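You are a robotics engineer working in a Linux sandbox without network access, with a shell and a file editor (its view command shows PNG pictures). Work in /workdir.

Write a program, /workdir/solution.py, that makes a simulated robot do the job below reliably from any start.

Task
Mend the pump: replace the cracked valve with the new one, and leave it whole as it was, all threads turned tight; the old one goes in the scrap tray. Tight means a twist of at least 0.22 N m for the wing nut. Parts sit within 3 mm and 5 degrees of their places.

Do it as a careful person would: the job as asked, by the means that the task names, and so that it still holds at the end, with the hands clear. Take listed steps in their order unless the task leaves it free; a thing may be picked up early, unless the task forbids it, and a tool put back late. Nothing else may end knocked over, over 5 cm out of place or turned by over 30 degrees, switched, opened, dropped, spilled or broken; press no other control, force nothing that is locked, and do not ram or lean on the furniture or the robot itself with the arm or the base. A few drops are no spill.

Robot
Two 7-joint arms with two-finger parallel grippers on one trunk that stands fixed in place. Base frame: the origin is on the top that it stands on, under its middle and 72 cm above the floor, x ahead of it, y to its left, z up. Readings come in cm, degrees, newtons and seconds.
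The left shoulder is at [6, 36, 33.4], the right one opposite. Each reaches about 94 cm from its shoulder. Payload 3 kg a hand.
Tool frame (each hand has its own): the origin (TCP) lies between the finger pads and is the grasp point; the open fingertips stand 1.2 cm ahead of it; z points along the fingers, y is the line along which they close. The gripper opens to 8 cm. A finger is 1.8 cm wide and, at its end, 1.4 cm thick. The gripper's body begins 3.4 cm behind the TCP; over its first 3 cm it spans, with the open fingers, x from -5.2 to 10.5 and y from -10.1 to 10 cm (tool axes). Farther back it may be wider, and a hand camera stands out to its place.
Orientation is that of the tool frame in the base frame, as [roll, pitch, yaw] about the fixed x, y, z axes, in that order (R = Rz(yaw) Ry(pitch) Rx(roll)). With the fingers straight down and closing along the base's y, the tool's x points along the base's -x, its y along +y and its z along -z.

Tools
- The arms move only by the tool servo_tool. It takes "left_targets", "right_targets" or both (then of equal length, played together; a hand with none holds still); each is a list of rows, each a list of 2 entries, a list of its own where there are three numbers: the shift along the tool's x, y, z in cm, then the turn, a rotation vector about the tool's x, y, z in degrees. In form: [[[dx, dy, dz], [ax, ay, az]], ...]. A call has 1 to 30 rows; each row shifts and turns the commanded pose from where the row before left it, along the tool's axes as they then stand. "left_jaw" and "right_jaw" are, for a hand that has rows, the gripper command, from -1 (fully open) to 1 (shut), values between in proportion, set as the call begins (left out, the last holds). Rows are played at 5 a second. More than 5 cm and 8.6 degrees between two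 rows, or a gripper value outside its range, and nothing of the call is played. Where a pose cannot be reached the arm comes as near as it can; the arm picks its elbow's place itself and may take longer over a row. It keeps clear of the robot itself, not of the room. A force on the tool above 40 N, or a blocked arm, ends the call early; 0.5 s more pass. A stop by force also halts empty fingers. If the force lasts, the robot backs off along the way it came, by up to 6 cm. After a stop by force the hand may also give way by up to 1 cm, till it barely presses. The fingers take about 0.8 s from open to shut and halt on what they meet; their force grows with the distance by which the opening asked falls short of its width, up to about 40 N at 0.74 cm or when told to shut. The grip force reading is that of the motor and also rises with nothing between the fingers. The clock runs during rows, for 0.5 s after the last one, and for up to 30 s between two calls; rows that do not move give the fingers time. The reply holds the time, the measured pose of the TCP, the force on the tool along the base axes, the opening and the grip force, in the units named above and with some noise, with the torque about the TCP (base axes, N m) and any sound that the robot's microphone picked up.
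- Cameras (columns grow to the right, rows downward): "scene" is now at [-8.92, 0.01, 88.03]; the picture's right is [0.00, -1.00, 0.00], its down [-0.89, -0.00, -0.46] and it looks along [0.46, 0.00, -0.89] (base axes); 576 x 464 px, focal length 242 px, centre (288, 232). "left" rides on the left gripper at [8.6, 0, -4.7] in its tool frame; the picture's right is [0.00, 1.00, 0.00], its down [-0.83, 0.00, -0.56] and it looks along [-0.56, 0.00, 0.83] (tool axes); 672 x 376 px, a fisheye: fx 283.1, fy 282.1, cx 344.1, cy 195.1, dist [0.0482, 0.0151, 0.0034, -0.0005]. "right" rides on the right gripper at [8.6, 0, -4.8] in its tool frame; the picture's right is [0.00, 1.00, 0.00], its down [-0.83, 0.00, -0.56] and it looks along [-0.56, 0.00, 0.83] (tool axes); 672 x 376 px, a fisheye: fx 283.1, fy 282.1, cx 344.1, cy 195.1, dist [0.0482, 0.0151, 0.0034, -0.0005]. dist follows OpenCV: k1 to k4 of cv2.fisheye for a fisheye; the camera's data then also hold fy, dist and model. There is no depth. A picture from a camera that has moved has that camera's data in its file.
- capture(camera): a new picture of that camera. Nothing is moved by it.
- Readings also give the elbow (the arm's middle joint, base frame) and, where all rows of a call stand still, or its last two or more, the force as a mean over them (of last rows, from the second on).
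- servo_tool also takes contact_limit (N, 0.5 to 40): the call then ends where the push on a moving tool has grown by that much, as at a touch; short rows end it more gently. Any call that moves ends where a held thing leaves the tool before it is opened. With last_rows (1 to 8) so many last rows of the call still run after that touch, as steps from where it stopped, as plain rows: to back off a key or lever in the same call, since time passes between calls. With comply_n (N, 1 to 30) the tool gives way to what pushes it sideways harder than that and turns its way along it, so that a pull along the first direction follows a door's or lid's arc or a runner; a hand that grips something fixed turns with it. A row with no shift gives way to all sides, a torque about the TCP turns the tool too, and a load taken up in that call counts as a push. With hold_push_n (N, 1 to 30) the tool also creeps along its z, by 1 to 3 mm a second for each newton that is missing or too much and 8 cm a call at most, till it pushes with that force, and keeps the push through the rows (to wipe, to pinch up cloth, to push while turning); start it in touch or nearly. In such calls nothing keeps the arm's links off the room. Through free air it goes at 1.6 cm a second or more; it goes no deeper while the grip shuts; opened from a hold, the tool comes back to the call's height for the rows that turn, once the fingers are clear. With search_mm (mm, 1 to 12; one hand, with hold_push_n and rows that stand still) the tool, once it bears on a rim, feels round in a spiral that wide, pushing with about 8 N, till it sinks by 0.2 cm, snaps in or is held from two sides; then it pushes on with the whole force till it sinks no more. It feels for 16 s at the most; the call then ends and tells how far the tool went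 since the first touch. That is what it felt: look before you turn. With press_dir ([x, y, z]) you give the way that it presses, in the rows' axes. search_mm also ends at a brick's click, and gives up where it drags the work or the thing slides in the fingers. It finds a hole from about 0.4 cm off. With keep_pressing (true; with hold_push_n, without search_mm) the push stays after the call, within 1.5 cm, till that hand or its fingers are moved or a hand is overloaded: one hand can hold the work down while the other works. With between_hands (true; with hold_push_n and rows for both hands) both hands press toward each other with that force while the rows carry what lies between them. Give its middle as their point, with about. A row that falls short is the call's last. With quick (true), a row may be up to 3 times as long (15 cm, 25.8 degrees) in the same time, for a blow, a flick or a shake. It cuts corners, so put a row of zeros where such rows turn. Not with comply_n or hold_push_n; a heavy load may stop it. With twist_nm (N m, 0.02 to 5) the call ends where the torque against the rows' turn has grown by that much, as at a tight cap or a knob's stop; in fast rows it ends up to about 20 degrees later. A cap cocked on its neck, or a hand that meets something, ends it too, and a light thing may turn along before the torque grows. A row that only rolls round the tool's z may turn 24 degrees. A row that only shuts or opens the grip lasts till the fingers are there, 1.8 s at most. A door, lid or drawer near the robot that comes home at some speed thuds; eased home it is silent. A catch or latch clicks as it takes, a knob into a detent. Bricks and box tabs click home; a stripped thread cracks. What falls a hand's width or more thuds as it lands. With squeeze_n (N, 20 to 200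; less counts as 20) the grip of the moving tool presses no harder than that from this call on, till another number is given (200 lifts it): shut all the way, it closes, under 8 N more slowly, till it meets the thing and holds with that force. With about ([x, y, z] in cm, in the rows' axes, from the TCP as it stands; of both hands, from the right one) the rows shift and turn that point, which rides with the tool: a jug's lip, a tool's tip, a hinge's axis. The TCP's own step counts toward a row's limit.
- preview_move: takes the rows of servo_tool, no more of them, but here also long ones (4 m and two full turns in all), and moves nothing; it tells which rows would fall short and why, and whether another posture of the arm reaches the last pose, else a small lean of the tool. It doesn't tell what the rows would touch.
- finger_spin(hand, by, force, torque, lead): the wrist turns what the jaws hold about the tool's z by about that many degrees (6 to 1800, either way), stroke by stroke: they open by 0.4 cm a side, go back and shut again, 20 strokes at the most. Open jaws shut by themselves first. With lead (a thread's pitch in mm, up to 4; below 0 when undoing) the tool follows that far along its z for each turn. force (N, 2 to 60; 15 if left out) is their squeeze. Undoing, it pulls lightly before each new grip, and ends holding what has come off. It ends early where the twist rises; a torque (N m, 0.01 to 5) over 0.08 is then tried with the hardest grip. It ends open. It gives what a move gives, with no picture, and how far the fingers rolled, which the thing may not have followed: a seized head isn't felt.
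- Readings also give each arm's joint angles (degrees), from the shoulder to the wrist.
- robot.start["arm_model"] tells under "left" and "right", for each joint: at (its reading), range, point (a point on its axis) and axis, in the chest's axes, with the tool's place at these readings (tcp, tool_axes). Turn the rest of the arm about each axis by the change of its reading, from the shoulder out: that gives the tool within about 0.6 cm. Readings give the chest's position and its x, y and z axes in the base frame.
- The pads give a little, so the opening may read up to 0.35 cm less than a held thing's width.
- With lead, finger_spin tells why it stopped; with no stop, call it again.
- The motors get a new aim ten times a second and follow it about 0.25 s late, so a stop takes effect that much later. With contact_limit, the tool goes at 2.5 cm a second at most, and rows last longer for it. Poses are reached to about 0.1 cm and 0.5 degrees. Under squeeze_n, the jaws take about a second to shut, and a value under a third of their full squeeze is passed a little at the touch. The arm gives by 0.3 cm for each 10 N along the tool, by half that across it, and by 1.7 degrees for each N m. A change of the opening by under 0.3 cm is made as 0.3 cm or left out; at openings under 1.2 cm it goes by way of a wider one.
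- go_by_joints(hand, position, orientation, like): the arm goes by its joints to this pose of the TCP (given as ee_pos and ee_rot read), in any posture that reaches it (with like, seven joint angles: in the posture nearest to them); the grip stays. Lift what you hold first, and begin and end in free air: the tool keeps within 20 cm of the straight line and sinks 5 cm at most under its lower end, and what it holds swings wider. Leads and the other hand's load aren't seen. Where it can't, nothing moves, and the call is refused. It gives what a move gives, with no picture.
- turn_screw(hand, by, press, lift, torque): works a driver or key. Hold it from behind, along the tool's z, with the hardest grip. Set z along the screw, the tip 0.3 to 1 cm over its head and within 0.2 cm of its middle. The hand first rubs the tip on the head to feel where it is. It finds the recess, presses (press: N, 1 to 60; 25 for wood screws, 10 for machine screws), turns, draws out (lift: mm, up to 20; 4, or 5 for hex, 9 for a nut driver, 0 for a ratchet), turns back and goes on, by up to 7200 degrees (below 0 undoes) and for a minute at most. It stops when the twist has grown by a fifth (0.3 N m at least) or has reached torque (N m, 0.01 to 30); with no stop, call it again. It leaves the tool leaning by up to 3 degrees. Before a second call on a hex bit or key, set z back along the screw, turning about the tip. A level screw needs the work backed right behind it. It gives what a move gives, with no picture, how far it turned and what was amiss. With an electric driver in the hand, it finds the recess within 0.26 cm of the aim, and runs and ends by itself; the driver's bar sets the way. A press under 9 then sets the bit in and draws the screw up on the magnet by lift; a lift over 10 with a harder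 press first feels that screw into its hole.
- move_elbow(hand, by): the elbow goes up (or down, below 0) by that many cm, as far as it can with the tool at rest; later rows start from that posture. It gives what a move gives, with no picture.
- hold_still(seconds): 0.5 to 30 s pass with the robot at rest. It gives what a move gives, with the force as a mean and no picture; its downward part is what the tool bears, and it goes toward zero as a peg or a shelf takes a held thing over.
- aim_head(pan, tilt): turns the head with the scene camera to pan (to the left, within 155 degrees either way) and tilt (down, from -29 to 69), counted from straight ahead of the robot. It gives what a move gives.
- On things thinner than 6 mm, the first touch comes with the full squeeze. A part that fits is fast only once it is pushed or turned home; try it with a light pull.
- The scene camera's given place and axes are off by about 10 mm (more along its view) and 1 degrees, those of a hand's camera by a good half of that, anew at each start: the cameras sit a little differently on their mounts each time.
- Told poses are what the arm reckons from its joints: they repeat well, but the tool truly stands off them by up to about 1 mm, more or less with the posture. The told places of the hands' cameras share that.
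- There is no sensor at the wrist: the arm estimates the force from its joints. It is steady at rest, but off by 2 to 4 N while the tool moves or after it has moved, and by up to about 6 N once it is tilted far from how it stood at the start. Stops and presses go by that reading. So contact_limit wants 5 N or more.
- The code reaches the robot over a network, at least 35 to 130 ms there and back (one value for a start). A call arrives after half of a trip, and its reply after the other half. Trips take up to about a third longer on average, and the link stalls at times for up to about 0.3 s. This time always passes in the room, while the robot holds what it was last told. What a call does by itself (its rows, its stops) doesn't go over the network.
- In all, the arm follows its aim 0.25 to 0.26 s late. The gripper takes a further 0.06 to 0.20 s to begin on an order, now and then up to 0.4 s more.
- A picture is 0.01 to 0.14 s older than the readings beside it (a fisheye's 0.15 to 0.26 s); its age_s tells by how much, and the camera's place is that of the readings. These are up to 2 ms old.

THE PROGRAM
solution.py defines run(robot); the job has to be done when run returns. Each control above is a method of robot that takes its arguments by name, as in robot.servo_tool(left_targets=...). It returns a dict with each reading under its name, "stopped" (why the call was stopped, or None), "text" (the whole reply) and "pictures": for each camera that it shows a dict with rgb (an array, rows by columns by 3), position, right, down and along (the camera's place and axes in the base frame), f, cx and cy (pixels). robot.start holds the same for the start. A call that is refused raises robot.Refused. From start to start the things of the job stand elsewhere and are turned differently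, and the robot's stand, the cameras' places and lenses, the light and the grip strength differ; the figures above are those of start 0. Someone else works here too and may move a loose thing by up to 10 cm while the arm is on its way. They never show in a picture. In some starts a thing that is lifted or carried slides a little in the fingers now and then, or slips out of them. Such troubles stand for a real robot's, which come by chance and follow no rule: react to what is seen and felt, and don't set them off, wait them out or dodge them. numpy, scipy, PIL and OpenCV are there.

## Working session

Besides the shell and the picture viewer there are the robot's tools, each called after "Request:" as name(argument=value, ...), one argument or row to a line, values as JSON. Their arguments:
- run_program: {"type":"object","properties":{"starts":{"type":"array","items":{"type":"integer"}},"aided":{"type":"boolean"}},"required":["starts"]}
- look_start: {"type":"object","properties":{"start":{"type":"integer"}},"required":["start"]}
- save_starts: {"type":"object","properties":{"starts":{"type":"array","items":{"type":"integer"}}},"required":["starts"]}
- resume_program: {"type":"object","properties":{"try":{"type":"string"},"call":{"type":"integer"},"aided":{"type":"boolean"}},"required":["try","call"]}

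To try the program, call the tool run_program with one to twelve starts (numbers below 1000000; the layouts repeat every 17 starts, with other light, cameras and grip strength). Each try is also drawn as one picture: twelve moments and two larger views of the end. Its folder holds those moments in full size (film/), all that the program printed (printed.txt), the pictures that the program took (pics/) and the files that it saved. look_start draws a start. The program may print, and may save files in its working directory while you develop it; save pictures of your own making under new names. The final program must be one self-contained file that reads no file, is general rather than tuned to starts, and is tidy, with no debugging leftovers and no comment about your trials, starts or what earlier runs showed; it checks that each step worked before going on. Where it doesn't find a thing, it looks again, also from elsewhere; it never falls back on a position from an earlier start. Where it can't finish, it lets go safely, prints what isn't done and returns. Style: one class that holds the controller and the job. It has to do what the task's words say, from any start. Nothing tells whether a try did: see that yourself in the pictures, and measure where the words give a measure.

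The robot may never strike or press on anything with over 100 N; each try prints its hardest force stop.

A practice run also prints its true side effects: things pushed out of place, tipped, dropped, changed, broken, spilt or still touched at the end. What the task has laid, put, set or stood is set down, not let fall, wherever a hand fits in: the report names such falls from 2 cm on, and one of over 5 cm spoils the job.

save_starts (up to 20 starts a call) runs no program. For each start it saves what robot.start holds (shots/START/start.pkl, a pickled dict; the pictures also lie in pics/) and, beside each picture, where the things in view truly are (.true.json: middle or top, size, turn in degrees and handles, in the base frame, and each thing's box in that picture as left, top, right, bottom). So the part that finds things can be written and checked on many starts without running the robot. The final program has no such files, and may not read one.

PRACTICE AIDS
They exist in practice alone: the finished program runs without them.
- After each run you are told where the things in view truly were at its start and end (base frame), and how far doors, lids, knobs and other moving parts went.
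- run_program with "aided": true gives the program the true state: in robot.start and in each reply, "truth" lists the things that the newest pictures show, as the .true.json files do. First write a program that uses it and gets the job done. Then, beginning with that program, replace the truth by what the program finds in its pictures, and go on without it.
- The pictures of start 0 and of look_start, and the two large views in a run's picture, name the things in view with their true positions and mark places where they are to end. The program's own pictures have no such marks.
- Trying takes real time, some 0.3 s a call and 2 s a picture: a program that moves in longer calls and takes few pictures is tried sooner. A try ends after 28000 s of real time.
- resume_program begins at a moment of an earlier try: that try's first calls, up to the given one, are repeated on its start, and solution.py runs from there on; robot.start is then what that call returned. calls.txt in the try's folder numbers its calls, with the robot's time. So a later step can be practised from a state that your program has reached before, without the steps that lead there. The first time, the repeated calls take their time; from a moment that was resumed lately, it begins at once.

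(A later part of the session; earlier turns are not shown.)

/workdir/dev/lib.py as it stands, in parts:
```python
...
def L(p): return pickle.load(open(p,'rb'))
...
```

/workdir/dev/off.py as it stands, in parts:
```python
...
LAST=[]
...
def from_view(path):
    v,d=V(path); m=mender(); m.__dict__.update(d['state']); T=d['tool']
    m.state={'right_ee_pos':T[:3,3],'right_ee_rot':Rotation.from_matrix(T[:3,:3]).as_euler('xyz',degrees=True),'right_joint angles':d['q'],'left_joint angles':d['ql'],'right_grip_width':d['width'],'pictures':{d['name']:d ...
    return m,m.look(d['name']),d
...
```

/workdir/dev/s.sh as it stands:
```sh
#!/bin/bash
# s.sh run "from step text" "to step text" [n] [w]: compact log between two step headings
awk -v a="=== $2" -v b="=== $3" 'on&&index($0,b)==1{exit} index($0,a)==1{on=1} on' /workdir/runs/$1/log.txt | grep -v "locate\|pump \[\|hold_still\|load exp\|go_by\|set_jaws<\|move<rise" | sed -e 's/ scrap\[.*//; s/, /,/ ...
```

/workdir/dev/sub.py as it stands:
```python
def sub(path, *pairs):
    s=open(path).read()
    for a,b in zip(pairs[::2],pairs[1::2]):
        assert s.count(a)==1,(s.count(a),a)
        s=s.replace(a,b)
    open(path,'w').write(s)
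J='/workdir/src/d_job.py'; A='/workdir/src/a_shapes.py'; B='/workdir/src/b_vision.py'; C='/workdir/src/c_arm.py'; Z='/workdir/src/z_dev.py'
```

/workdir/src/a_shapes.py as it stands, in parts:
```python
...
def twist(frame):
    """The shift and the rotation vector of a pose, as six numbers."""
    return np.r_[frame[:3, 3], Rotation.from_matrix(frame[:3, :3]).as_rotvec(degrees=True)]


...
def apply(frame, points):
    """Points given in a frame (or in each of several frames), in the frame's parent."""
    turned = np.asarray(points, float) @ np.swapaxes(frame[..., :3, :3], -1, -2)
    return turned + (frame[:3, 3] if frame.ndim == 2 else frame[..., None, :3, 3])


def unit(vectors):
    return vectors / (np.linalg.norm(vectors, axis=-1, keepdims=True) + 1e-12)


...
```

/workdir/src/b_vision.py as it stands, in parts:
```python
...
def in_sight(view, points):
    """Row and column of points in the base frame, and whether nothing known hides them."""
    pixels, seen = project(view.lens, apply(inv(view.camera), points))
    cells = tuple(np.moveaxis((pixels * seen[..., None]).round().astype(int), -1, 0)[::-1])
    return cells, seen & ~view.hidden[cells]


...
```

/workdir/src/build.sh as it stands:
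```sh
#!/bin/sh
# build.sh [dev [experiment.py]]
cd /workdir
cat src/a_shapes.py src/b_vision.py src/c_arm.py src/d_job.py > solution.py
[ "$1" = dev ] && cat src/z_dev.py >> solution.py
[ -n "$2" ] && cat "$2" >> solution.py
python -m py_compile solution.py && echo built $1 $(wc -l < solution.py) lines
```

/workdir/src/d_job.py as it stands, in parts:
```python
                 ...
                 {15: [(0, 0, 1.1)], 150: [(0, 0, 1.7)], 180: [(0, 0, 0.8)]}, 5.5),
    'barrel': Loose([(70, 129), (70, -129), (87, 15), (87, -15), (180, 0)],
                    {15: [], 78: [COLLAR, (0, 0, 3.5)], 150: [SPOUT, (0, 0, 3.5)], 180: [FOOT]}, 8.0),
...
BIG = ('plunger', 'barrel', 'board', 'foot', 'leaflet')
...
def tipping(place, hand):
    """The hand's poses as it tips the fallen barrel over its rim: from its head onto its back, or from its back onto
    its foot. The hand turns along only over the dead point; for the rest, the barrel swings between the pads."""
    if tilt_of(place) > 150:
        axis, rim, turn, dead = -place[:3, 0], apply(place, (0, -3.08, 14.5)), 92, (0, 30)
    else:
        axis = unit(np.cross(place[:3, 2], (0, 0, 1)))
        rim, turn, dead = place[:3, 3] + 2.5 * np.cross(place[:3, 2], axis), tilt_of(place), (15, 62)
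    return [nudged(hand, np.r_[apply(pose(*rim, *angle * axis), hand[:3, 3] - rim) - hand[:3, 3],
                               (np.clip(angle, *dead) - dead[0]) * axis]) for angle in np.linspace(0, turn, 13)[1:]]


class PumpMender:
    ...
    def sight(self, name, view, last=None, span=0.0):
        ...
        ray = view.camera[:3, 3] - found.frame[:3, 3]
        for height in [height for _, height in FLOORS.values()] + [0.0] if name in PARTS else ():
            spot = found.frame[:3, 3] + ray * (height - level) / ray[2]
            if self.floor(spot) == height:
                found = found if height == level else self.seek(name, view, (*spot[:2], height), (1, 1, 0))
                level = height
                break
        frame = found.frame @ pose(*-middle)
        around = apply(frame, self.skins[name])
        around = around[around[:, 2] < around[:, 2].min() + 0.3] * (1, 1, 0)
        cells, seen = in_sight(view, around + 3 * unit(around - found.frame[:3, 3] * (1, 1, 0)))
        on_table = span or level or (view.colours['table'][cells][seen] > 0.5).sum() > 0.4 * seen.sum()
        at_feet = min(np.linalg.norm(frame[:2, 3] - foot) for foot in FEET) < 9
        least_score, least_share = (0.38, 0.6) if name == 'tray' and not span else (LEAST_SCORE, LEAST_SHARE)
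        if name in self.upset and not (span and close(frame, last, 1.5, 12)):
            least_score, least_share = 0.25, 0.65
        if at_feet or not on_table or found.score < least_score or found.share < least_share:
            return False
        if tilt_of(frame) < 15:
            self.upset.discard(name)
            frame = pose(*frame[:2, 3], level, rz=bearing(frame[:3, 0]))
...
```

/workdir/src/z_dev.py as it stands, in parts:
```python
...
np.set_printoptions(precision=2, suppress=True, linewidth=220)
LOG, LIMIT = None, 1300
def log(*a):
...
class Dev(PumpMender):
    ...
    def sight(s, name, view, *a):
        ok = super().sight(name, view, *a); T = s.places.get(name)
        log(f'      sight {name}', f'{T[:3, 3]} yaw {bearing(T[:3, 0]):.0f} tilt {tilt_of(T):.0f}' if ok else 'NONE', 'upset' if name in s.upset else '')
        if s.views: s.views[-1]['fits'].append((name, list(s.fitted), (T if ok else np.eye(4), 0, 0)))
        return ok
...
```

Request:
resume_program(
  try="runs/028_start146",
  call=204,
  aided=true,
)

```text
start 146: the program ran to its end; ended at 632 s after 62 calls; force stops 0; side effects: none; picture: runs/032_start146/film.png
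truly, at the start (base frame, cm): new valve middle [16.0, -5.0, 1.1], turned 63.0 degrees; pump barrel middle [8.9, 15.0, 12.6], turned -90.0 degrees; pump plunger middle [12.0, 15.0, 17.9], turned -90.0 degrees; wing nut middle [12.0, 21.4, 20.1], turned -90.0 degrees; wing nut middle [12.0, 8.6, 20.1], turned -90.0 degrees; scrap top [4.0, -21.0, 0.4], turned 0.0 degrees; leaflet middle [36.2, 51.4, 13.3], turned -78.0 degrees
truly, at the end (base frame, cm): new valve middle [11.9, 15.1, 6.1], turned -91.0 degrees; pump barrel middle [35.6, 9.0, 6.0], turned -127.0 degrees; pump plunger middle [36.0, -21.1, 8.1], turned -100.0 degrees; wing nut middle [42.0, -1.0, 1.2], turned 102.0 degrees; cracked valve middle [2.3, -19.7, 1.5], turned -90.0 degrees; scrap top [4.0, -21.0, 0.4], turned 0.0 degrees; leaflet middle [36.2, 51.4, 13.3], turned -78.0 degrees
CRASH KeyError('out of time')
```

```bash
cd /workdir; K=barrel dev/s.sh 032_start146 "put in the barrel" "END" 60 170 | sed -n 6,60p
```

```text
 sight barrel [23.33 16.58 2.47] yaw 61 tilt 87 upset
#213 341.5 pick 24 {jaw-1.0} p[34.51,8.84,14.58] r[179.9,-15.1,150.3] F[0.5,-0.7,0.9] Tz0.01 w7.99 
 reach [33.14 9.61 8.74] yaw 330 lean [-0. 15.] room 0.5 of 54
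 view_216 barrel[29.1,12.6,5.9]/-119/87
 sight barrel [23.24 16.62 2.73] yaw 62 tilt 87 upset
#217 348.4 move<take<pick 2 p[33.73,9.2,11.75] r[-179.7,-14.9,150.7] F[1.4,-0.9,0.8] Tz0.05 w7.99 
#218 350.2 take<pick<bring 3 {lim12} p[33.1,9.58,8.87] r[179.8,-15.2,151.3] F[1.6,-0.5,0.3] Tz0.03 w7.99 
#219 351.7 take<pick<bring 1 {jaw1.0} p[33.13,9.62,9.04] r[179.7,-15.1,151.3] F[1.5,-0.3,3.4] Tz0.07 w1.69 
#220 352.7 pick<bring<go 2 p[39.96,5.75,8.98] r[-179.8,-14.9,150.7] F[0.0,1.1,5.0] Tz0.06 w1.69 
#222 355.8 move<let_go<pick 4 p[41.4,4.88,14.5] r[-179.8,-14.9,150.7] F[1.5,-0.4,0.4] Tz0.02 w3.49 
 view_224 barrel[35.6,9.0,6.0]/-127/87
 sight barrel NONE upset
#226 367.2 outlooks 9 {jaw0.13} p[23.16,16.76,22.04] r[180.0,0.1,150.9] F[-0.3,-1.2,0.0] Tz-0.05 w3.49 
 reach [23.17 16.72 22. ] yaw 331 lean [0. 0.] room 4.0 of 9
 view_229 barrel[35.6,9.0,6.0]/-127/87
 sight barrel NONE upset
#231 403.1 outlooks 18 {jaw0.13} p[30.24,4.79,21.99] r[179.9,0.3,-89.2] F[0.4,-0.9,0.4] Tz-0.05 w3.49 
 reach [30.25 4.82 22. ] yaw 91 lean [0. 0.] room 4.0 of 9
 view_234 barrel[35.6,9.0,6.0]/-127/87
 sight barrel NONE upset
#236 439.3 outlooks 19 {jaw0.13} p[37.09,16.87,22.0] r[179.9,0.1,30.5] F[0.4,-2.1,0.7] Tz0.03 w3.49 
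 reach [37.02 16.91 22. ] yaw 211 lean [-0. -0.] room 4.0 of 9
 view_239 barrel[35.6,9.0,6.0]/-127/87
 sight barrel NONE upset
#241 474.0 outlooks 12 {jaw0.13} p[29.89,-14.39,31.95] r[180.0,0.1,-9.8] F[0.1,-0.7,1.0] Tz0.05 w3.49 
 reach [ 29.88 -14.39 32. ] yaw 170 lean [-0. -0.] room 4.0 of 9
 view_244 barrel[35.6,9.0,6.0]/-127/87
 sight barrel NONE upset
#246 508.4 outlooks 10 {jaw0.13} p[28.08,2.06,32.08] r[-179.9,0.0,-60.3] F[0.9,-1.5,-0.7] Tz0.01 w3.49 
 reach [28. 2.07 32. ] yaw 120 lean [-0. -0.] room 4.0 of 9
 view_249 barrel[35.6,9.0,6.0]/-127/87
 sight barrel NONE upset
#251 544.4 outlooks 18 {jaw0.13} p[30.02,-11.98,31.95] r[179.9,0.1,179.8] F[0.7,-0.4,0.9] Tz-0.02 w3.49 
 reach [ 30. -12. 32.] yaw 0 lean [0. 0.] room 4.0 of 9
 view_254 barrel[35.6,9.0,6.0]/-127/87
 sight barrel [29.78 13.14 2.43] yaw 52 tilt 86 upset
#256 581.8 pick 23 {jaw-1.0} p[41.42,6.21,14.44] r[-180.0,15.0,-36.7] F[1.2,-1.1,0.0] Tz0.03 w7.99 
 reach [40.24 7.24 8.75] yaw 143 lean [ 0. -15.] room 0.1 of 54
 view_259 barrel[35.6,9.0,6.0]/-127/87
 sight barrel NONE upset
 sight barrel NONE upset
#261 597.0 outlooks 6 {jaw-1.0} p[36.21,8.36,21.99] r[179.9,0.0,-37.0] F[0.0,-1.4,-0.9] Tz0.03 w7.99 
 reach [36.19 8.35 22. ] yaw 143 lean [-0. 0.] room 4.0 of 9
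 view_264 barrel[35.6,9.0,6.0]/-127/87
 sight barrel NONE upset
#266 632.3 outlooks 15 {jaw-1.0} p[33.97,19.97,22.0] r[180.0,-0.1,58.4] F[0.4,-0.8,1.2] Tz0.03 w7.99 
Traceback (most recent call last):
 File "solution.py",line 1675,in run
 try: d.run()
 ~~~~~^^
 File "solution.py",line 1571,in run
 while steps and self.attempt(*steps[0]):
 ~~~~~~~~~~~~^^^^^^^^^^^
 File "solution.py",line 1553,in attempt
 step()
```

```bash
cd /workdir && for n in 224 229 234 239 259 264; do echo view $n; awk "/view_$n /{p=1;next} /sight barrel/{if(p){p=0}} p" runs/032_start146/log.txt | grep locate | sed 's/.*span//; s/  */ /g' | awk '{print $(NF-4)+2*$(NF-2), $0}' | sort -rn | head -2 | cut -c1-120; done; python - <<'E'
exec(open('/workdir/dev/off.py').read())
from PIL import Image
a=[L(f'/workdir/runs/032_start146/view_{n}.pkl')['lens']['rgb'] for n in (224,229,239,259)]
Image.fromarray(np.vstack([np.hstack(a[:2]),np.hstack(a[2:])])).save('/tmp/a.png')
E
```

```text
view 224
1.52  (13, 13, 0) -> [ 30.41 13.16 3.72 32.35 -93.93 -86.86] score 0.20 share 0.66 cpu 1.1
1.18  (13, 13, 0) -> [ 29.88 12.96 5.56 -41.54 -58.02 5.89] score 0.16 share 0.51 cpu 1.1
view 229
1.24  (16.5, 15, 0) -> [37.85 7.6 3.72 71.93 49.54 29.89] score 0.24 share 0.50 cpu 1.2
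1.21  (16.5, 15, 0) -> [37.67 7.43 3.71 86.43 30.57 54.35] score 0.25 share 0.48 cpu 1.1
view 234
1.75  (16.5, 15, 0) -> [37.99 7.3 3.63 71.71 49.23 29.32] score 0.33 share 0.71 cpu 1.2
1.64  (16.5, 15, 0) -> [37.8 7.12 3.67 86.22 29.5 55.73] score 0.28 share 0.68 cpu 1.2
view 239
1.52  (16.5, 15, 0) -> [38.05 7.2 3.66 73.49 48.04 31.33] score 0.30 share 0.61 cpu 1.2
1.44  (16.5, 15, 0) -> [38.16 7.28 3.66 83.75 33.9 55.08] score 0.28 share 0.58 cpu 1.2
view 259
0.9  (2, 2, 0) -> [38.26 7.25 3.72 86.86 20.04 44.65] score 0.14 share 0.38 cpu 0.6
0.85  (2, 2, 0) -> [ 38.5 6.16 4.45 -80.55 160.87 -0.5 ] score 0.15 share 0.35 cpu 0.6
view 264
1.44  (16.5, 15, 0) -> [38.16 7.61 3.73 72.69 51.66 32.91] score 0.28 share 0.58 cpu 1.4
1.44  (16.5, 15, 0) -> [37.72 7.02 3.81 87.62 28.5 52.06] score 0.28 share 0.58 cpu 1.2
```

View /tmp/a.png

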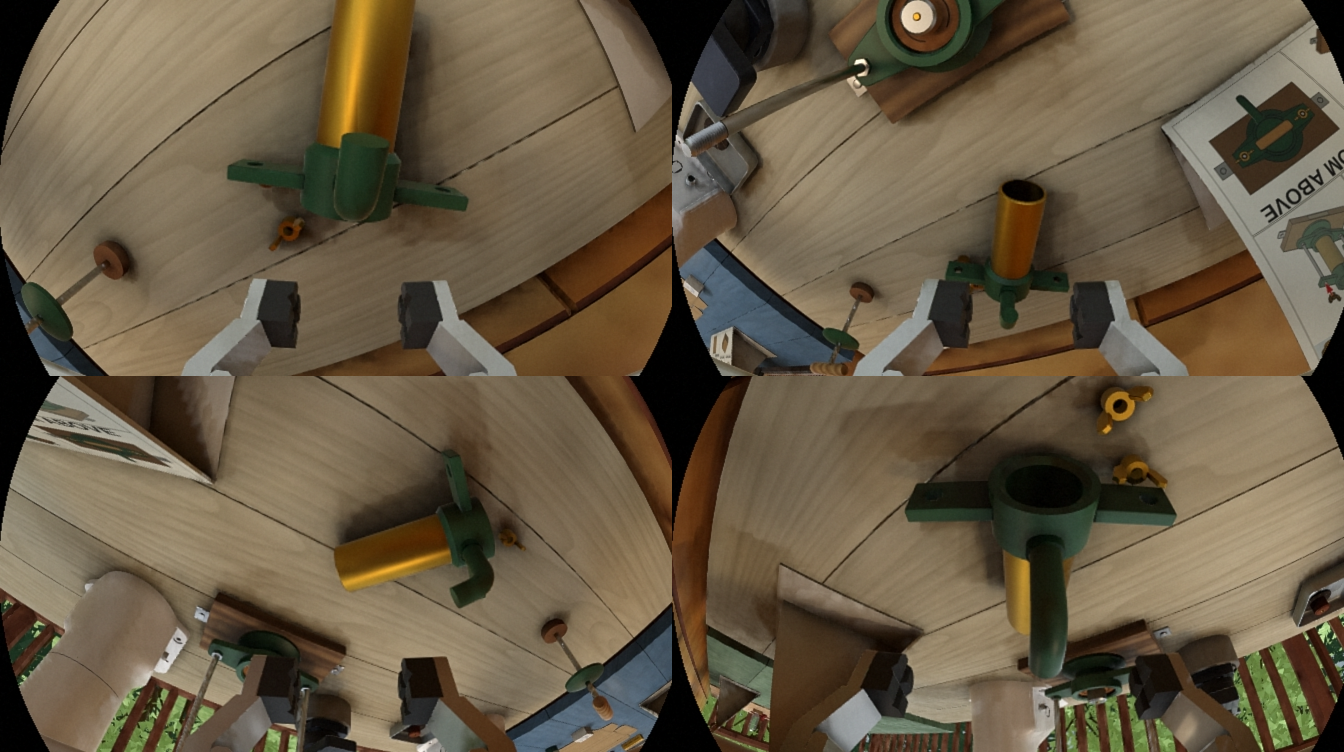

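```bash
cd /workdir && cat > /tmp/e.py <<'E'
exec(open('/workdir/dev/sub.py').read())
sub(J,"(87, 15), (87, -15), (180, 0)]","(87, 15), (87, -15), (87, 0), (180, 0)]",
'''        around = apply(frame, self.skins[name])
        around = around[around[:, 2] < around[:, 2].min() + 0.3] * (1, 1, 0)
        cells, seen = in_sight(view, around + 3 * unit(around - found.frame[:3, 3] * (1, 1, 0)))
        on_table = span or level or (view.colours['table'][cells][seen] > 0.5).sum() > 0.4 * seen.sum()
''','''        around = apply(frame, self.skins[name])
        around = around[around[:, 2] < around[:, 2].min() + 0.3] * (1, 1, 0)
        cells, seen = in_sight(view, around + 3 * unit(around - found.frame[:3, 3] * (1, 1, 0)))
        on_table = span or level or name in BIG or (view.colours['table'][cells][seen] > 0.5).sum() > 0.4 * seen.sum()
''')
E
python /tmp/e.py; cat > /tmp/q.py <<'E'
exec(open('/workdir/dev/off.py').read())
from multiprocessing import Pool
def one(n):
    m,v,d=from_view(f'runs/032_start146/view_{n}.pkl'); LAST.clear()
    ok=m.sight('barrel',v,m.released['barrel'],13) if n==224 else m.sight('barrel',v,m.places['barrel'],2) if n==259 else m.sight('barrel',v); b=max((r for r,_ in LAST),key=merit)
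    return n,d['tool'][:3,3].round(),ok,ok and twist(m.places['barrel']).round(1),f'{b.score:.2f} {b.share:.2f}'
for r in Pool(2).map(one,(224,229,234,239,259,264)): print(*r)
E
OMP_NUM_THREADS=1 python /tmp/q.py
```

```text
224 [41.  5. 14.] True [29.9 13.2  2.5 80.2 40.4 42.7] 0.47 0.73
229 [23. 17. 22.] True [30.  13.3  2.3 78.9 40.1 42.3] 0.51 0.73
234 [30.  5. 22.] True [29.9 13.2  2.4 79.9 40.3 42.6] 0.41 0.80
239 [37. 17. 22.] True [30.  13.   2.4 79.7 40.6 43. ] 0.40 0.82
259 [41.  6. 14.] True [29.9 13.2  2.5 79.9 40.4 42.6] 0.48 0.80
264 [36.  8. 22.] True [29.9 13.2  2.6 80.6 40.5 42.2] 0.46 0.78
```

```bash
cd /workdir && sed -i 's/LOG, LIMIT = None, 1300/LOG, LIMIT = None, 560/' src/z_dev.py && src/build.sh dev; sed -i 's/LOG, LIMIT = None, 560/LOG, LIMIT = None, 1300/' src/z_dev.py
```

```text
built dev 1679 lines
```

Request:
resume_program(
  try="runs/028_start146",
  call=204,
  aided=true,
)

```text
start 146: the program ran to its end; ended at 561 s after 76 calls; force stops 0; side effects: none; picture: runs/033_start146/film.png
truly, at the start (base frame, cm): new valve middle [16.0, -5.0, 1.1], turned 63.0 degrees; pump barrel middle [8.9, 15.0, 12.6], turned -90.0 degrees; pump plunger middle [12.0, 15.0, 17.9], turned -90.0 degrees; wing nut middle [12.0, 21.4, 20.1], turned -90.0 degrees; wing nut middle [12.0, 8.6, 20.1], turned -90.0 degrees; scrap top [4.0, -21.0, 0.4], turned 0.0 degrees; leaflet middle [36.2, 51.4, 13.3], turned -78.0 degrees
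truly, at the end (base frame, cm): new valve middle [11.9, 15.1, 6.1], turned -91.0 degrees; pump barrel middle [35.6, 8.1, 6.0], turned -102.0 degrees; pump plunger middle [36.0, -21.1, 8.1], turned -100.0 degrees; wing nut middle [42.0, -1.0, 1.2], turned 102.0 degrees; wing nut middle [41.3, -2.5, 1.2], turned 106.0 degrees; cracked valve middle [2.3, -19.7, 1.5], turned -90.0 degrees; scrap top [4.0, -21.0, 0.4], turned 0.0 degrees
Trying to put in the barrel: the hand did not get where it should (out of reach)
CRASH KeyError('out of time')
```

```bash
cd /workdir; K=barrel dev/s.sh 033_start146 "put in the barrel" "END" 90 170 | sed -n 16,75p
```

```text
 view_224 barrel[35.6,8.8,6.0]/-125/87
 sight barrel [29.81 12.78 2.45] yaw 56 tilt 87 upset
#226 374.0 pick 28 {jaw-1.0} p[40.94,5.08,14.67] r[-179.8,15.1,-34.5] F[0.9,-0.3,0.4] Tz0.02 w7.99 
 reach [39.68 6. 8.83] yaw 146 lean [ 0. -15.] room -0.1 of 54
 view_229 barrel[35.6,8.8,6.0]/-125/87
 sight barrel [29.76 12.79 2.45] yaw 56 tilt 87 upset
#230 381.6 move<take<pick 2 p[40.32,5.55,11.65] r[-179.8,14.9,-34.5] F[0.9,-0.5,1.0] Tz-0.05 w7.99 
#231 383.4 take<pick<bring 3 {lim12} p[39.56,6.0,8.89] r[180.0,15.3,-34.5] F[1.5,-1.0,1.4] Tz0.06 w7.99 
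#232 384.9 take<pick<bring 1 {jaw1.0} p[39.58,5.99,8.87] r[179.8,15.1,-34.1] F[2.4,-0.9,1.0] Tz0.06 w1.69 
#233 389.3 pick<bring<go 19 p[22.93,17.99,13.73] r[-179.1,-31.9,-34.9] F[-4.3,0.1,24.0] Tz0.24 w1.69 
#235 392.6 move<let_go<pick 4 p[21.2,18.74,16.12] r[179.9,-32.1,-34.4] F[-1.2,-0.4,-0.1] Tz0.09 w3.49 right hand out of reach,approached as far as the arm can: row 4 (row
!!! RuntimeError('the hand did not get where it should (out of reach)') ['bring:1516','pick:1237','let_go:1209','move:697','travel:703']
#236 393.4 back_off<<module><_run_code 1 p[21.2,18.75,16.13] r[179.9,-32.1,-34.4] F[-1.2,-0.4,-0.1] Tz0.1 w3.49 
=== put in the barrel (snap_236) t=393.4 cpu=31
 view_238 barrel[42.0,5.9,7.3]/-102/180
 sight barrel NONE upset
#240 404.9 outlooks 11 {jaw0.13} p[26.88,15.61,22.01] r[-179.9,-0.1,-34.6] F[0.3,-1.5,1.0] Tz-0.02 w3.49 
 reach [26.85 15.65 22. ] yaw 146 lean [-0. 0.] room 4.0 of 9
 view_243 barrel[42.0,5.9,7.3]/-102/180
 sight barrel NONE upset
#245 440.2 outlooks 15 {jaw0.13} p[24.14,27.18,21.98] r[-180.0,0.0,60.4] F[1.4,-0.6,0.8] Tz0.0 w3.49 
 reach [24.18 27.15 22. ] yaw 241 lean [-0. -0.] room 0.6 of 9
 view_248 barrel[42.0,5.9,7.3]/-102/180
 sight barrel [39.22 6.64 14.43] yaw 78 tilt 179 upset
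#250 475.6 pick 13 {jaw-1.0} p[40.98,6.58,19.33] r[-180.0,15.2,-2.0] F[1.1,-1.1,-0.1] Tz-0.03 w7.99 
 reach [22.76 10.12 2.57] yaw 177 lean [-4.94 14.61] room 0.9 of 104
 view_254 barrel[42.0,5.9,7.3]/-102/180
 sight barrel [38.86 6.54 14.46] yaw 78 tilt 180 upset
#255 484.1 move<settle<take 1 p[40.56,6.52,19.42] r[-179.9,15.2,-3.5] F[1.0,-0.7,0.4] Tz-0.06 w7.99 
#256 485.1 move<take<pick 2 p[39.77,6.46,16.62] r[-180.0,14.8,-3.5] F[0.3,-0.4,1.2] Tz0.0 w7.99 
#257 487.0 take<pick<bring 4 {lim12} p[38.89,6.55,13.62] r[-180.0,14.8,-3.6] F[1.2,-0.8,0.5] Tz-0.05 w7.99 
#258 488.8 take<pick<bring 1 {jaw1.0} p[38.87,6.56,13.57] r[179.9,14.8,-3.5] F[-1.0,-2.0,0.2] Tz-0.1 w5.0 
#259 492.6 pick<bring<go 16 p[22.43,10.11,2.85] r[174.9,-14.6,-4.4] F[-2.2,-2.3,0.8] Tz-0.14 w4.97 
#261 495.7 move<let_go<pick 4 p[21.05,10.68,8.48] r[175.7,-14.7,-4.0] F[-1.2,0.1,-0.1] Tz0.03 w6.77 
 view_263 barrel[28.3,8.8,5.9]/-95/87
 sight barrel NONE upset
#265 507.2 outlooks 8 {jaw-0.69} p[30.02,9.52,21.98] r[179.8,0.2,-4.9] F[-1.0,-1.3,0.0] Tz0.05 w6.77 
 reach [29.96 9.51 22. ] yaw 175 lean [0. 0.] room 4.0 of 9
 view_268 barrel[28.3,8.8,5.9]/-95/87
 sight barrel [21.32 10.11 2.55] yaw 85 tilt 87 upset
#270 545.4 pick 28 {jaw-1.0} p[34.68,7.47,14.5] r[179.8,-15.2,174.3] F[0.2,-0.5,-0.3] Tz-0.08 w7.99 
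 reach [33.12 7.63 8.76] yaw 355 lean [-0. 15.] room 0.5 of 54
 view_273 barrel[28.3,8.8,5.9]/-95/87
 sight barrel [21.32 10.13 2.39] yaw 86 tilt 86 upset
#274 552.6 move<take<pick 2 p[33.86,7.65,11.64] r[-179.7,-15.2,174.8] F[-0.1,-0.9,1.0] Tz0.0 w7.99 
#275 554.5 take<pick<bring 4 {lim12} p[33.06,7.72,8.75] r[179.9,-14.7,174.5] F[0.8,-0.2,0.8] Tz0.04 w7.99 
#276 555.9 take<pick<bring 1 {jaw1.0} p[33.09,7.76,8.9] r[179.7,-14.6,174.6] F[0.8,0.5,3.5] Tz-0.05 w1.69 
#277 557.0 pick<bring<go 2 p[40.91,7.05,8.85] r[-179.6,-15.0,174.4] F[-3.7,-1.7,7.0] Tz-0.01 w1.69 
#279 559.7 move<let_go<pick 3 p[42.55,6.75,14.33] r[-179.5,-15.2,174.4] F[0.3,-1.4,-0.2] Tz-0.14 w3.49 
!!! KeyError('out of time') ['bring:1508','trace:1060','find:1036','look:1647','look:876','call:666','f:1595']
Traceback (most recent call last):
 File "solution.py",line 1675,in run
 try: d.run()
 ~~~~~^^
 File "solution.py",line 1571,in run
 while steps and self.attempt(*steps[0]):
 ~~~~~~~~~~~~^^^^^^^^^^^
 File "solution.py",line 1553,in attempt
 step()
 ~~~~^^
```

```bash
cd /workdir && sed -i 's/tilt_of(place), (15, 62)/tilt_of(place), (0, 62)/' src/d_job.py && export OMP_NUM_THREADS=1; time python dev/mockfall.py barrel 2 3 4 5 8 9 10 11 14 15 16 17 20 21 22 23 26 27 28 29 2>&1 | cut -c1-170
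```

```text
ok barrel 2 rest (87, 15) at [14. -5.] top 62 ['87', 'T0'] 33s
ok barrel 3 rest (87, -15) at [ 19. -26.] top 66 ['87', '87', '87', 'T0'] 43s
ok barrel 4 rest (87, 0) at [ 30. -11.] top -99 ['87', '87', '87', '!'] 125s
ok barrel 5 rest (180, 0) at [26.  1.] top 96 ['T88', 'T0'] 30s
ok barrel 8 rest (87, 15) at [25.  3.] top 51 ['87', 'T0'] 33s
ok barrel 9 rest (87, -15) at [25. -3.] top -120 ['87', '!'] 29s
FAIL barrel 10 rest (87, 0) at [ 31. -22.] top -152 ['!'] the arm has no clear way there |  best room 1.0 |  best room 1.0 |  best room 4.0
ok barrel 11 rest (180, 0) at [  1. -24.] top -116 ['180', '180', '180', '180', '180', '!', 'T88', '87', 'T0'] 127s
ok barrel 14 rest (87, 15) at [28. -6.] top 107 ['87', 'T0'] 28s
ok barrel 15 rest (87, -15) at [ 23. -17.] top 75 ['!'] 14s
ok barrel 16 rest (87, 0) at [11. -6.] top -82 ['87', '!', '87', 'T0'] 99s
FAIL barrel 17 rest (180, 0) at [ 27. -24.] top 111 ['180', '180', '180', '180', '180', '!', '180', '180', '180', '180', '180'] the barrel does not stay where it is put |
ok barrel 20 rest (87, 15) at [ 25. -23.] top 179 ['87', 'T0'] 22s
FAIL barrel 21 rest (87, -15) at [ 32. -22.] top -143 ['!'] the hand cannot get at the barrel |  best room -0.5 |  best room -0.5 |  best room -0.5 |  best room -0.5 |  b
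ok barrel 22 rest (87, 0) at [18. -7.] top -72 ['87', 'T0', '0'] 53s
ok barrel 23 rest (180, 0) at [22. -6.] top -44 ['180', 'T88', 'T0'] 38s
ok barrel 26 rest (87, 15) at [23.  1.] top 107 ['T0'] 12s
ok barrel 27 rest (87, -15) at [28.  4.] top 19 ['87', 'T0'] 40s
FAIL barrel 28 rest (87, 0) at [27.  4.] top -174 ['!'] the hand cannot get at the barrel |  best room -1.2 |  best room -1.2 |  best room -1.2 |  best room -1.2 |  best 
ok barrel 29 rest (180, 0) at [ 13. -16.] top -82 ['180', 'T88', '87', 'T0'] 66s
real	6m54.272s
user	10m16.093s
sys	0m9.857s
```

```bash
cd /workdir && ls src dev | head -80 && wc -l src/*.py && cat src/build.sh
```

```text
dev:
b_vision_v1.py
base.py
bundle.py
crop.py
d_job_v1.py
d_job_v2.py
d_job_v3.py
d_job_v4.py
d_job_v5.py
d_job_v6.py
d_job_v7.py
d_job_v8.py
e1.py
e2.py
e3.py
e4.py
e5.py
e6.py
e7.py
e8.py
e9.py
ev.sh
exp1.py
exp2.py
exp_b.py
exp_drop.py
exp_nook.py
exp_short.py
f.sh
f1.py
f2.py
f3.py
f4.py
falls.py
flaps.py
geo.py
kin.py
lg.sh
lib.py
loads.py
loads2.py
loadshow.py
mock.py
mockfall.py
moved.py
off.py
plan.py
resume.txt
rs.sh
s.sh
short.sh
show.py
sights.py
sub.py
t1.py
t14.py
t14b.py
t14c.py
t14d.py
t2.py
t3.py
t4.py
t5.py
t6.py
t7.py
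t8.py
t9.py
t_dims.py
t_flap.py
t_load.py
t_load0.py
t_rest.py
t_seat.py
t_slit.py
t_wall.py
t_yaw.py
terms.py
tq.py
view.py
  167 src/a_shapes.py
  223 src/b_vision.py
  155 src/c_arm.py
 1034 src/d_job.py
  100 src/z_dev.py
 1679 total
#!/bin/sh
# build.sh [dev [experiment.py]]
cd /workdir
cat src/a_shapes.py src/b_vision.py src/c_arm.py src/d_job.py > solution.py
[ "$1" = dev ] && cat src/z_dev.py >> solution.py
[ -n "$2" ] && cat "$2" >> solution.py
python -m py_compile solution.py && echo built $1 $(wc -l < solution.py) lines
```

```bash
cd /workdir && cat src/a_shapes.py
```

```text
"""Mends the rain barrel pump with the right arm.

The pump is taken apart (plunger, wing nuts, barrel), the cracked valve goes into the scrap tray,
the new one into the seat, and the pump is put together again in the leaflet's order.

Things are found by their colour and then located by fitting the edges of simple solid models to the
pictures. Moves are checked against a model of both arms and of what stands on the table before they
are played. Lengths are in cm, angles in degrees, and poses are 4x4 matrices in the base frame.
"""
from collections import namedtuple
from contextlib import suppress
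from functools import lru_cache, partial
from itertools import compress, islice, product

import cv2
import numpy as np
from scipy.optimize import least_squares
from scipy.spatial import ConvexHull, cKDTree
from scipy.spatial.transform import Rotation

# ------------------------------------------------------------------------------------------ poses


def pose(x=0.0, y=0.0, z=0.0, rx=0.0, ry=0.0, rz=0.0):
    """A pose from a shift and a rotation vector."""
    out = np.eye(4)
    out[:3, :3] = Rotation.from_rotvec([rx, ry, rz], degrees=True).as_matrix()
    out[:3, 3] = x, y, z
    return out


def twist(frame):
    """The shift and the rotation vector of a pose, as six numbers."""
    return np.r_[frame[:3, 3], Rotation.from_matrix(frame[:3, :3]).as_rotvec(degrees=True)]


def inv(frame):
    return np.linalg.inv(frame)


def apply(frame, points):
    """Points given in a frame (or in each of several frames), in the frame's parent."""
    turned = np.asarray(points, float) @ np.swapaxes(frame[..., :3, :3], -1, -2)
    return turned + (frame[:3, 3] if frame.ndim == 2 else frame[..., None, :3, 3])


def unit(vectors):
    return vectors / (np.linalg.norm(vectors, axis=-1, keepdims=True) + 1e-12)


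def bearing(vector):
    return np.degrees(np.arctan2(vector[1], vector[0]))


def wrap(angle, period=360.0):
    return (angle + period / 2) % period - period / 2


def tilt_of(frame):
    return np.degrees(np.arccos(np.clip(frame[2, 2], -1, 1)))


def hand_at(point, yaw, pitch=0.0, roll=0.0):
    """Fingers down at a point, the camera looking toward yaw; pitch leans about the closing axis."""
    return pose(*point[:3], rz=yaw) @ pose(ry=180) @ pose(rx=roll, ry=pitch)


def up(frame, height):
    return pose(z=height) @ frame


def nudged(frame, change):
    """The frame shifted, and turned about its own origin, along the base axes."""
    return pose(*(frame[:3, 3] + change[:3]), *change[3:]) @ pose(*-frame[:3, 3]) @ frame


def apart(first, second):
    """The distance and the angle between two poses."""
    change = twist(inv(first) @ second)
    return np.linalg.norm(change[:3]), np.linalg.norm(change[3:])


def close(first, second, distance, angle):
    return bool(np.all(np.less(apart(first, second), (distance, angle))))


def level_gap(first, second):
    """The distance between two poses as seen from above."""
    return np.linalg.norm((first - second)[:2, 3])


def lattice(spans, step):
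    """Points a step apart that reach so far to both sides along x, y and z."""
    axes = [step * np.arange(-round(span / step), round(span / step) + 1) for span in spans]
    return np.stack(np.meshgrid(*axes, indexing='ij'), -1).reshape(-1, 3)


# ----------------------------------------------------------------------------------------- models
# The pump's frame lies on the table under the barrel: x runs through the tie rods, y along the spout.
# A loose part has its origin in the middle of its underside.

ROD_X, ROD_TOP = 6.4, 20.33

Piece = namedtuple('Piece', 'corners edges sides planes colour')


def piece(corners, colour=''):
    """A convex piece: its edges, the two faces at each edge, and all its faces."""
    hull = ConvexHull(corners)
    faces = hull.equations
    found = np.array([(triangle[k - 1], triangle[k - 2], i, other)
                      for i, triangle in enumerate(hull.simplices)
                      for k, other in enumerate(hull.neighbors[i])
                      if other > i and faces[i, :3] @ faces[other, :3] < 0.9999])
    return Piece(corners[hull.vertices], corners[found[:, :2]], faces[found[:, 2:]],
                 np.unique(faces.round(5), axis=0), colour)


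def drum(radius, bottom, top, x=0.0, y=0.0, sides=32):
    angles = np.arange(sides) * 2 * np.pi / sides
    radius *= 1 + np.pi ** 2 / (3 * sides ** 2)
    return np.array([(x + radius * np.cos(a), y + radius * np.sin(a), z) for z in (bottom, top) for a in angles])


def block(xs, ys, zs):
    return np.array([(x, y, z) for x in xs for y in ys for z in zs], float)


def hole(radius, z, x=0.0):
    """The rim of a hole, drawn on the face at height z."""
    return piece(drum(radius, z - 0.03, z + 0.002, x))


def placed(model, frame):
    return [piece(apply(frame, part.corners), part.colour) for part in model]


WING = ((0.75, 0.3), (1.47, 0.8), (1.89, 1.98), (1.63, 2.35), (1.13, 2.35), (0.75, 1.1))
KNOB = np.r_[drum(1.3, 0.34, 1.82), drum(1.09, 1.82, 2.04)]
MODELS = {
    'board': [piece(block((-9.46, 9.46), (-5.46, 5.46), (0, 1.74)), 'wood')],
    'foot': [piece(drum(4.58, 1.74, 2.3), 'green'),
             piece(np.vstack([block((-x, x), (-y, y), (4.27, 4.96))
                              for x, y in ((1.2, 3.03), (7.36, 1.29), (7.74, 0.8))]), 'green'),
             piece(drum(3.45, 4.96, 5.84), 'green'), hole(2.61, 5.84),
             *(piece(drum(0.4, 5.4, ROD_TOP, x, sides=16)) for x in (-ROD_X, ROD_X))],
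    'barrel': [piece(drum(2.5, 0, 11.0), 'brass'),
               piece(drum(3.08, 11.0, 14.5), 'green'), hole(2.48, 14.5),
               piece(block((-7.85, 7.85), (-1.36, 1.36), (12.58, 13.5)), 'green'),
               *(hole(0.51, 13.5, x) for x in (-ROD_X, ROD_X)),
               piece(drum(0.81, 2.5, 7.4, y=12.2, sides=16)[:, [0, 2, 1]], 'green'),
               piece(drum(0.78, 9.4, 11.4, y=8.4, sides=16), 'green')],
    'plunger': [piece(drum(2.12, 0, 1.5), 'orange'), piece(drum(0.3, 1.5, 14.5, sides=12)),
                piece(drum(3.0, 10.0, 10.37), 'green'),
                piece(np.r_[drum(0.9, -3.3, 3.3, x=15.15, sides=20),
                            drum(0.6, -3.6, 3.6, x=15.15, sides=20)][:, ::-1], 'wood')],
    'nut': [piece(drum(0.845, 0, 1.1, sides=24), 'brass'), hole(0.42, 1.1),
            *(piece(np.array([(side * x, y, z) for x, z in WING for y in (-0.19, 0.19)]), 'brass')
              for side in (-1, 1))],
    'old valve': [piece(drum(2.5, 0, 0.34), 'rubber'), piece(KNOB, 'rust')],
    'new valve': [piece(drum(2.5, 0, 0.34), 'orange'), piece(KNOB), hole(1.09, 2.04)],
    'tray': [piece(np.vstack([drum(0.9, 0, 2.15, x, y, 16) for x in (-5.05, 5.05) for y in (-4.0, 4.0)]), 'steel')],
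    'leaflet': [piece(np.r_[block((-21, 21), (9.4, 9.6), (0,)), block((-21, 21), (-5.6, -5.4), (26.5,))], 'paper'),
                piece(block((-21, 21), (-9.6, 9.4), (0, 0.1)))],
    'finger': [piece(block((-0.95, 0.95), (0, 1.5), (-0.7, 1.25))),
               piece(np.r_[block((-1, 1), (0.8, 1.8), (-0.6,)), block((-1.1, 1.1), (1.4, 3.0), (-3.4,))])],
}
```

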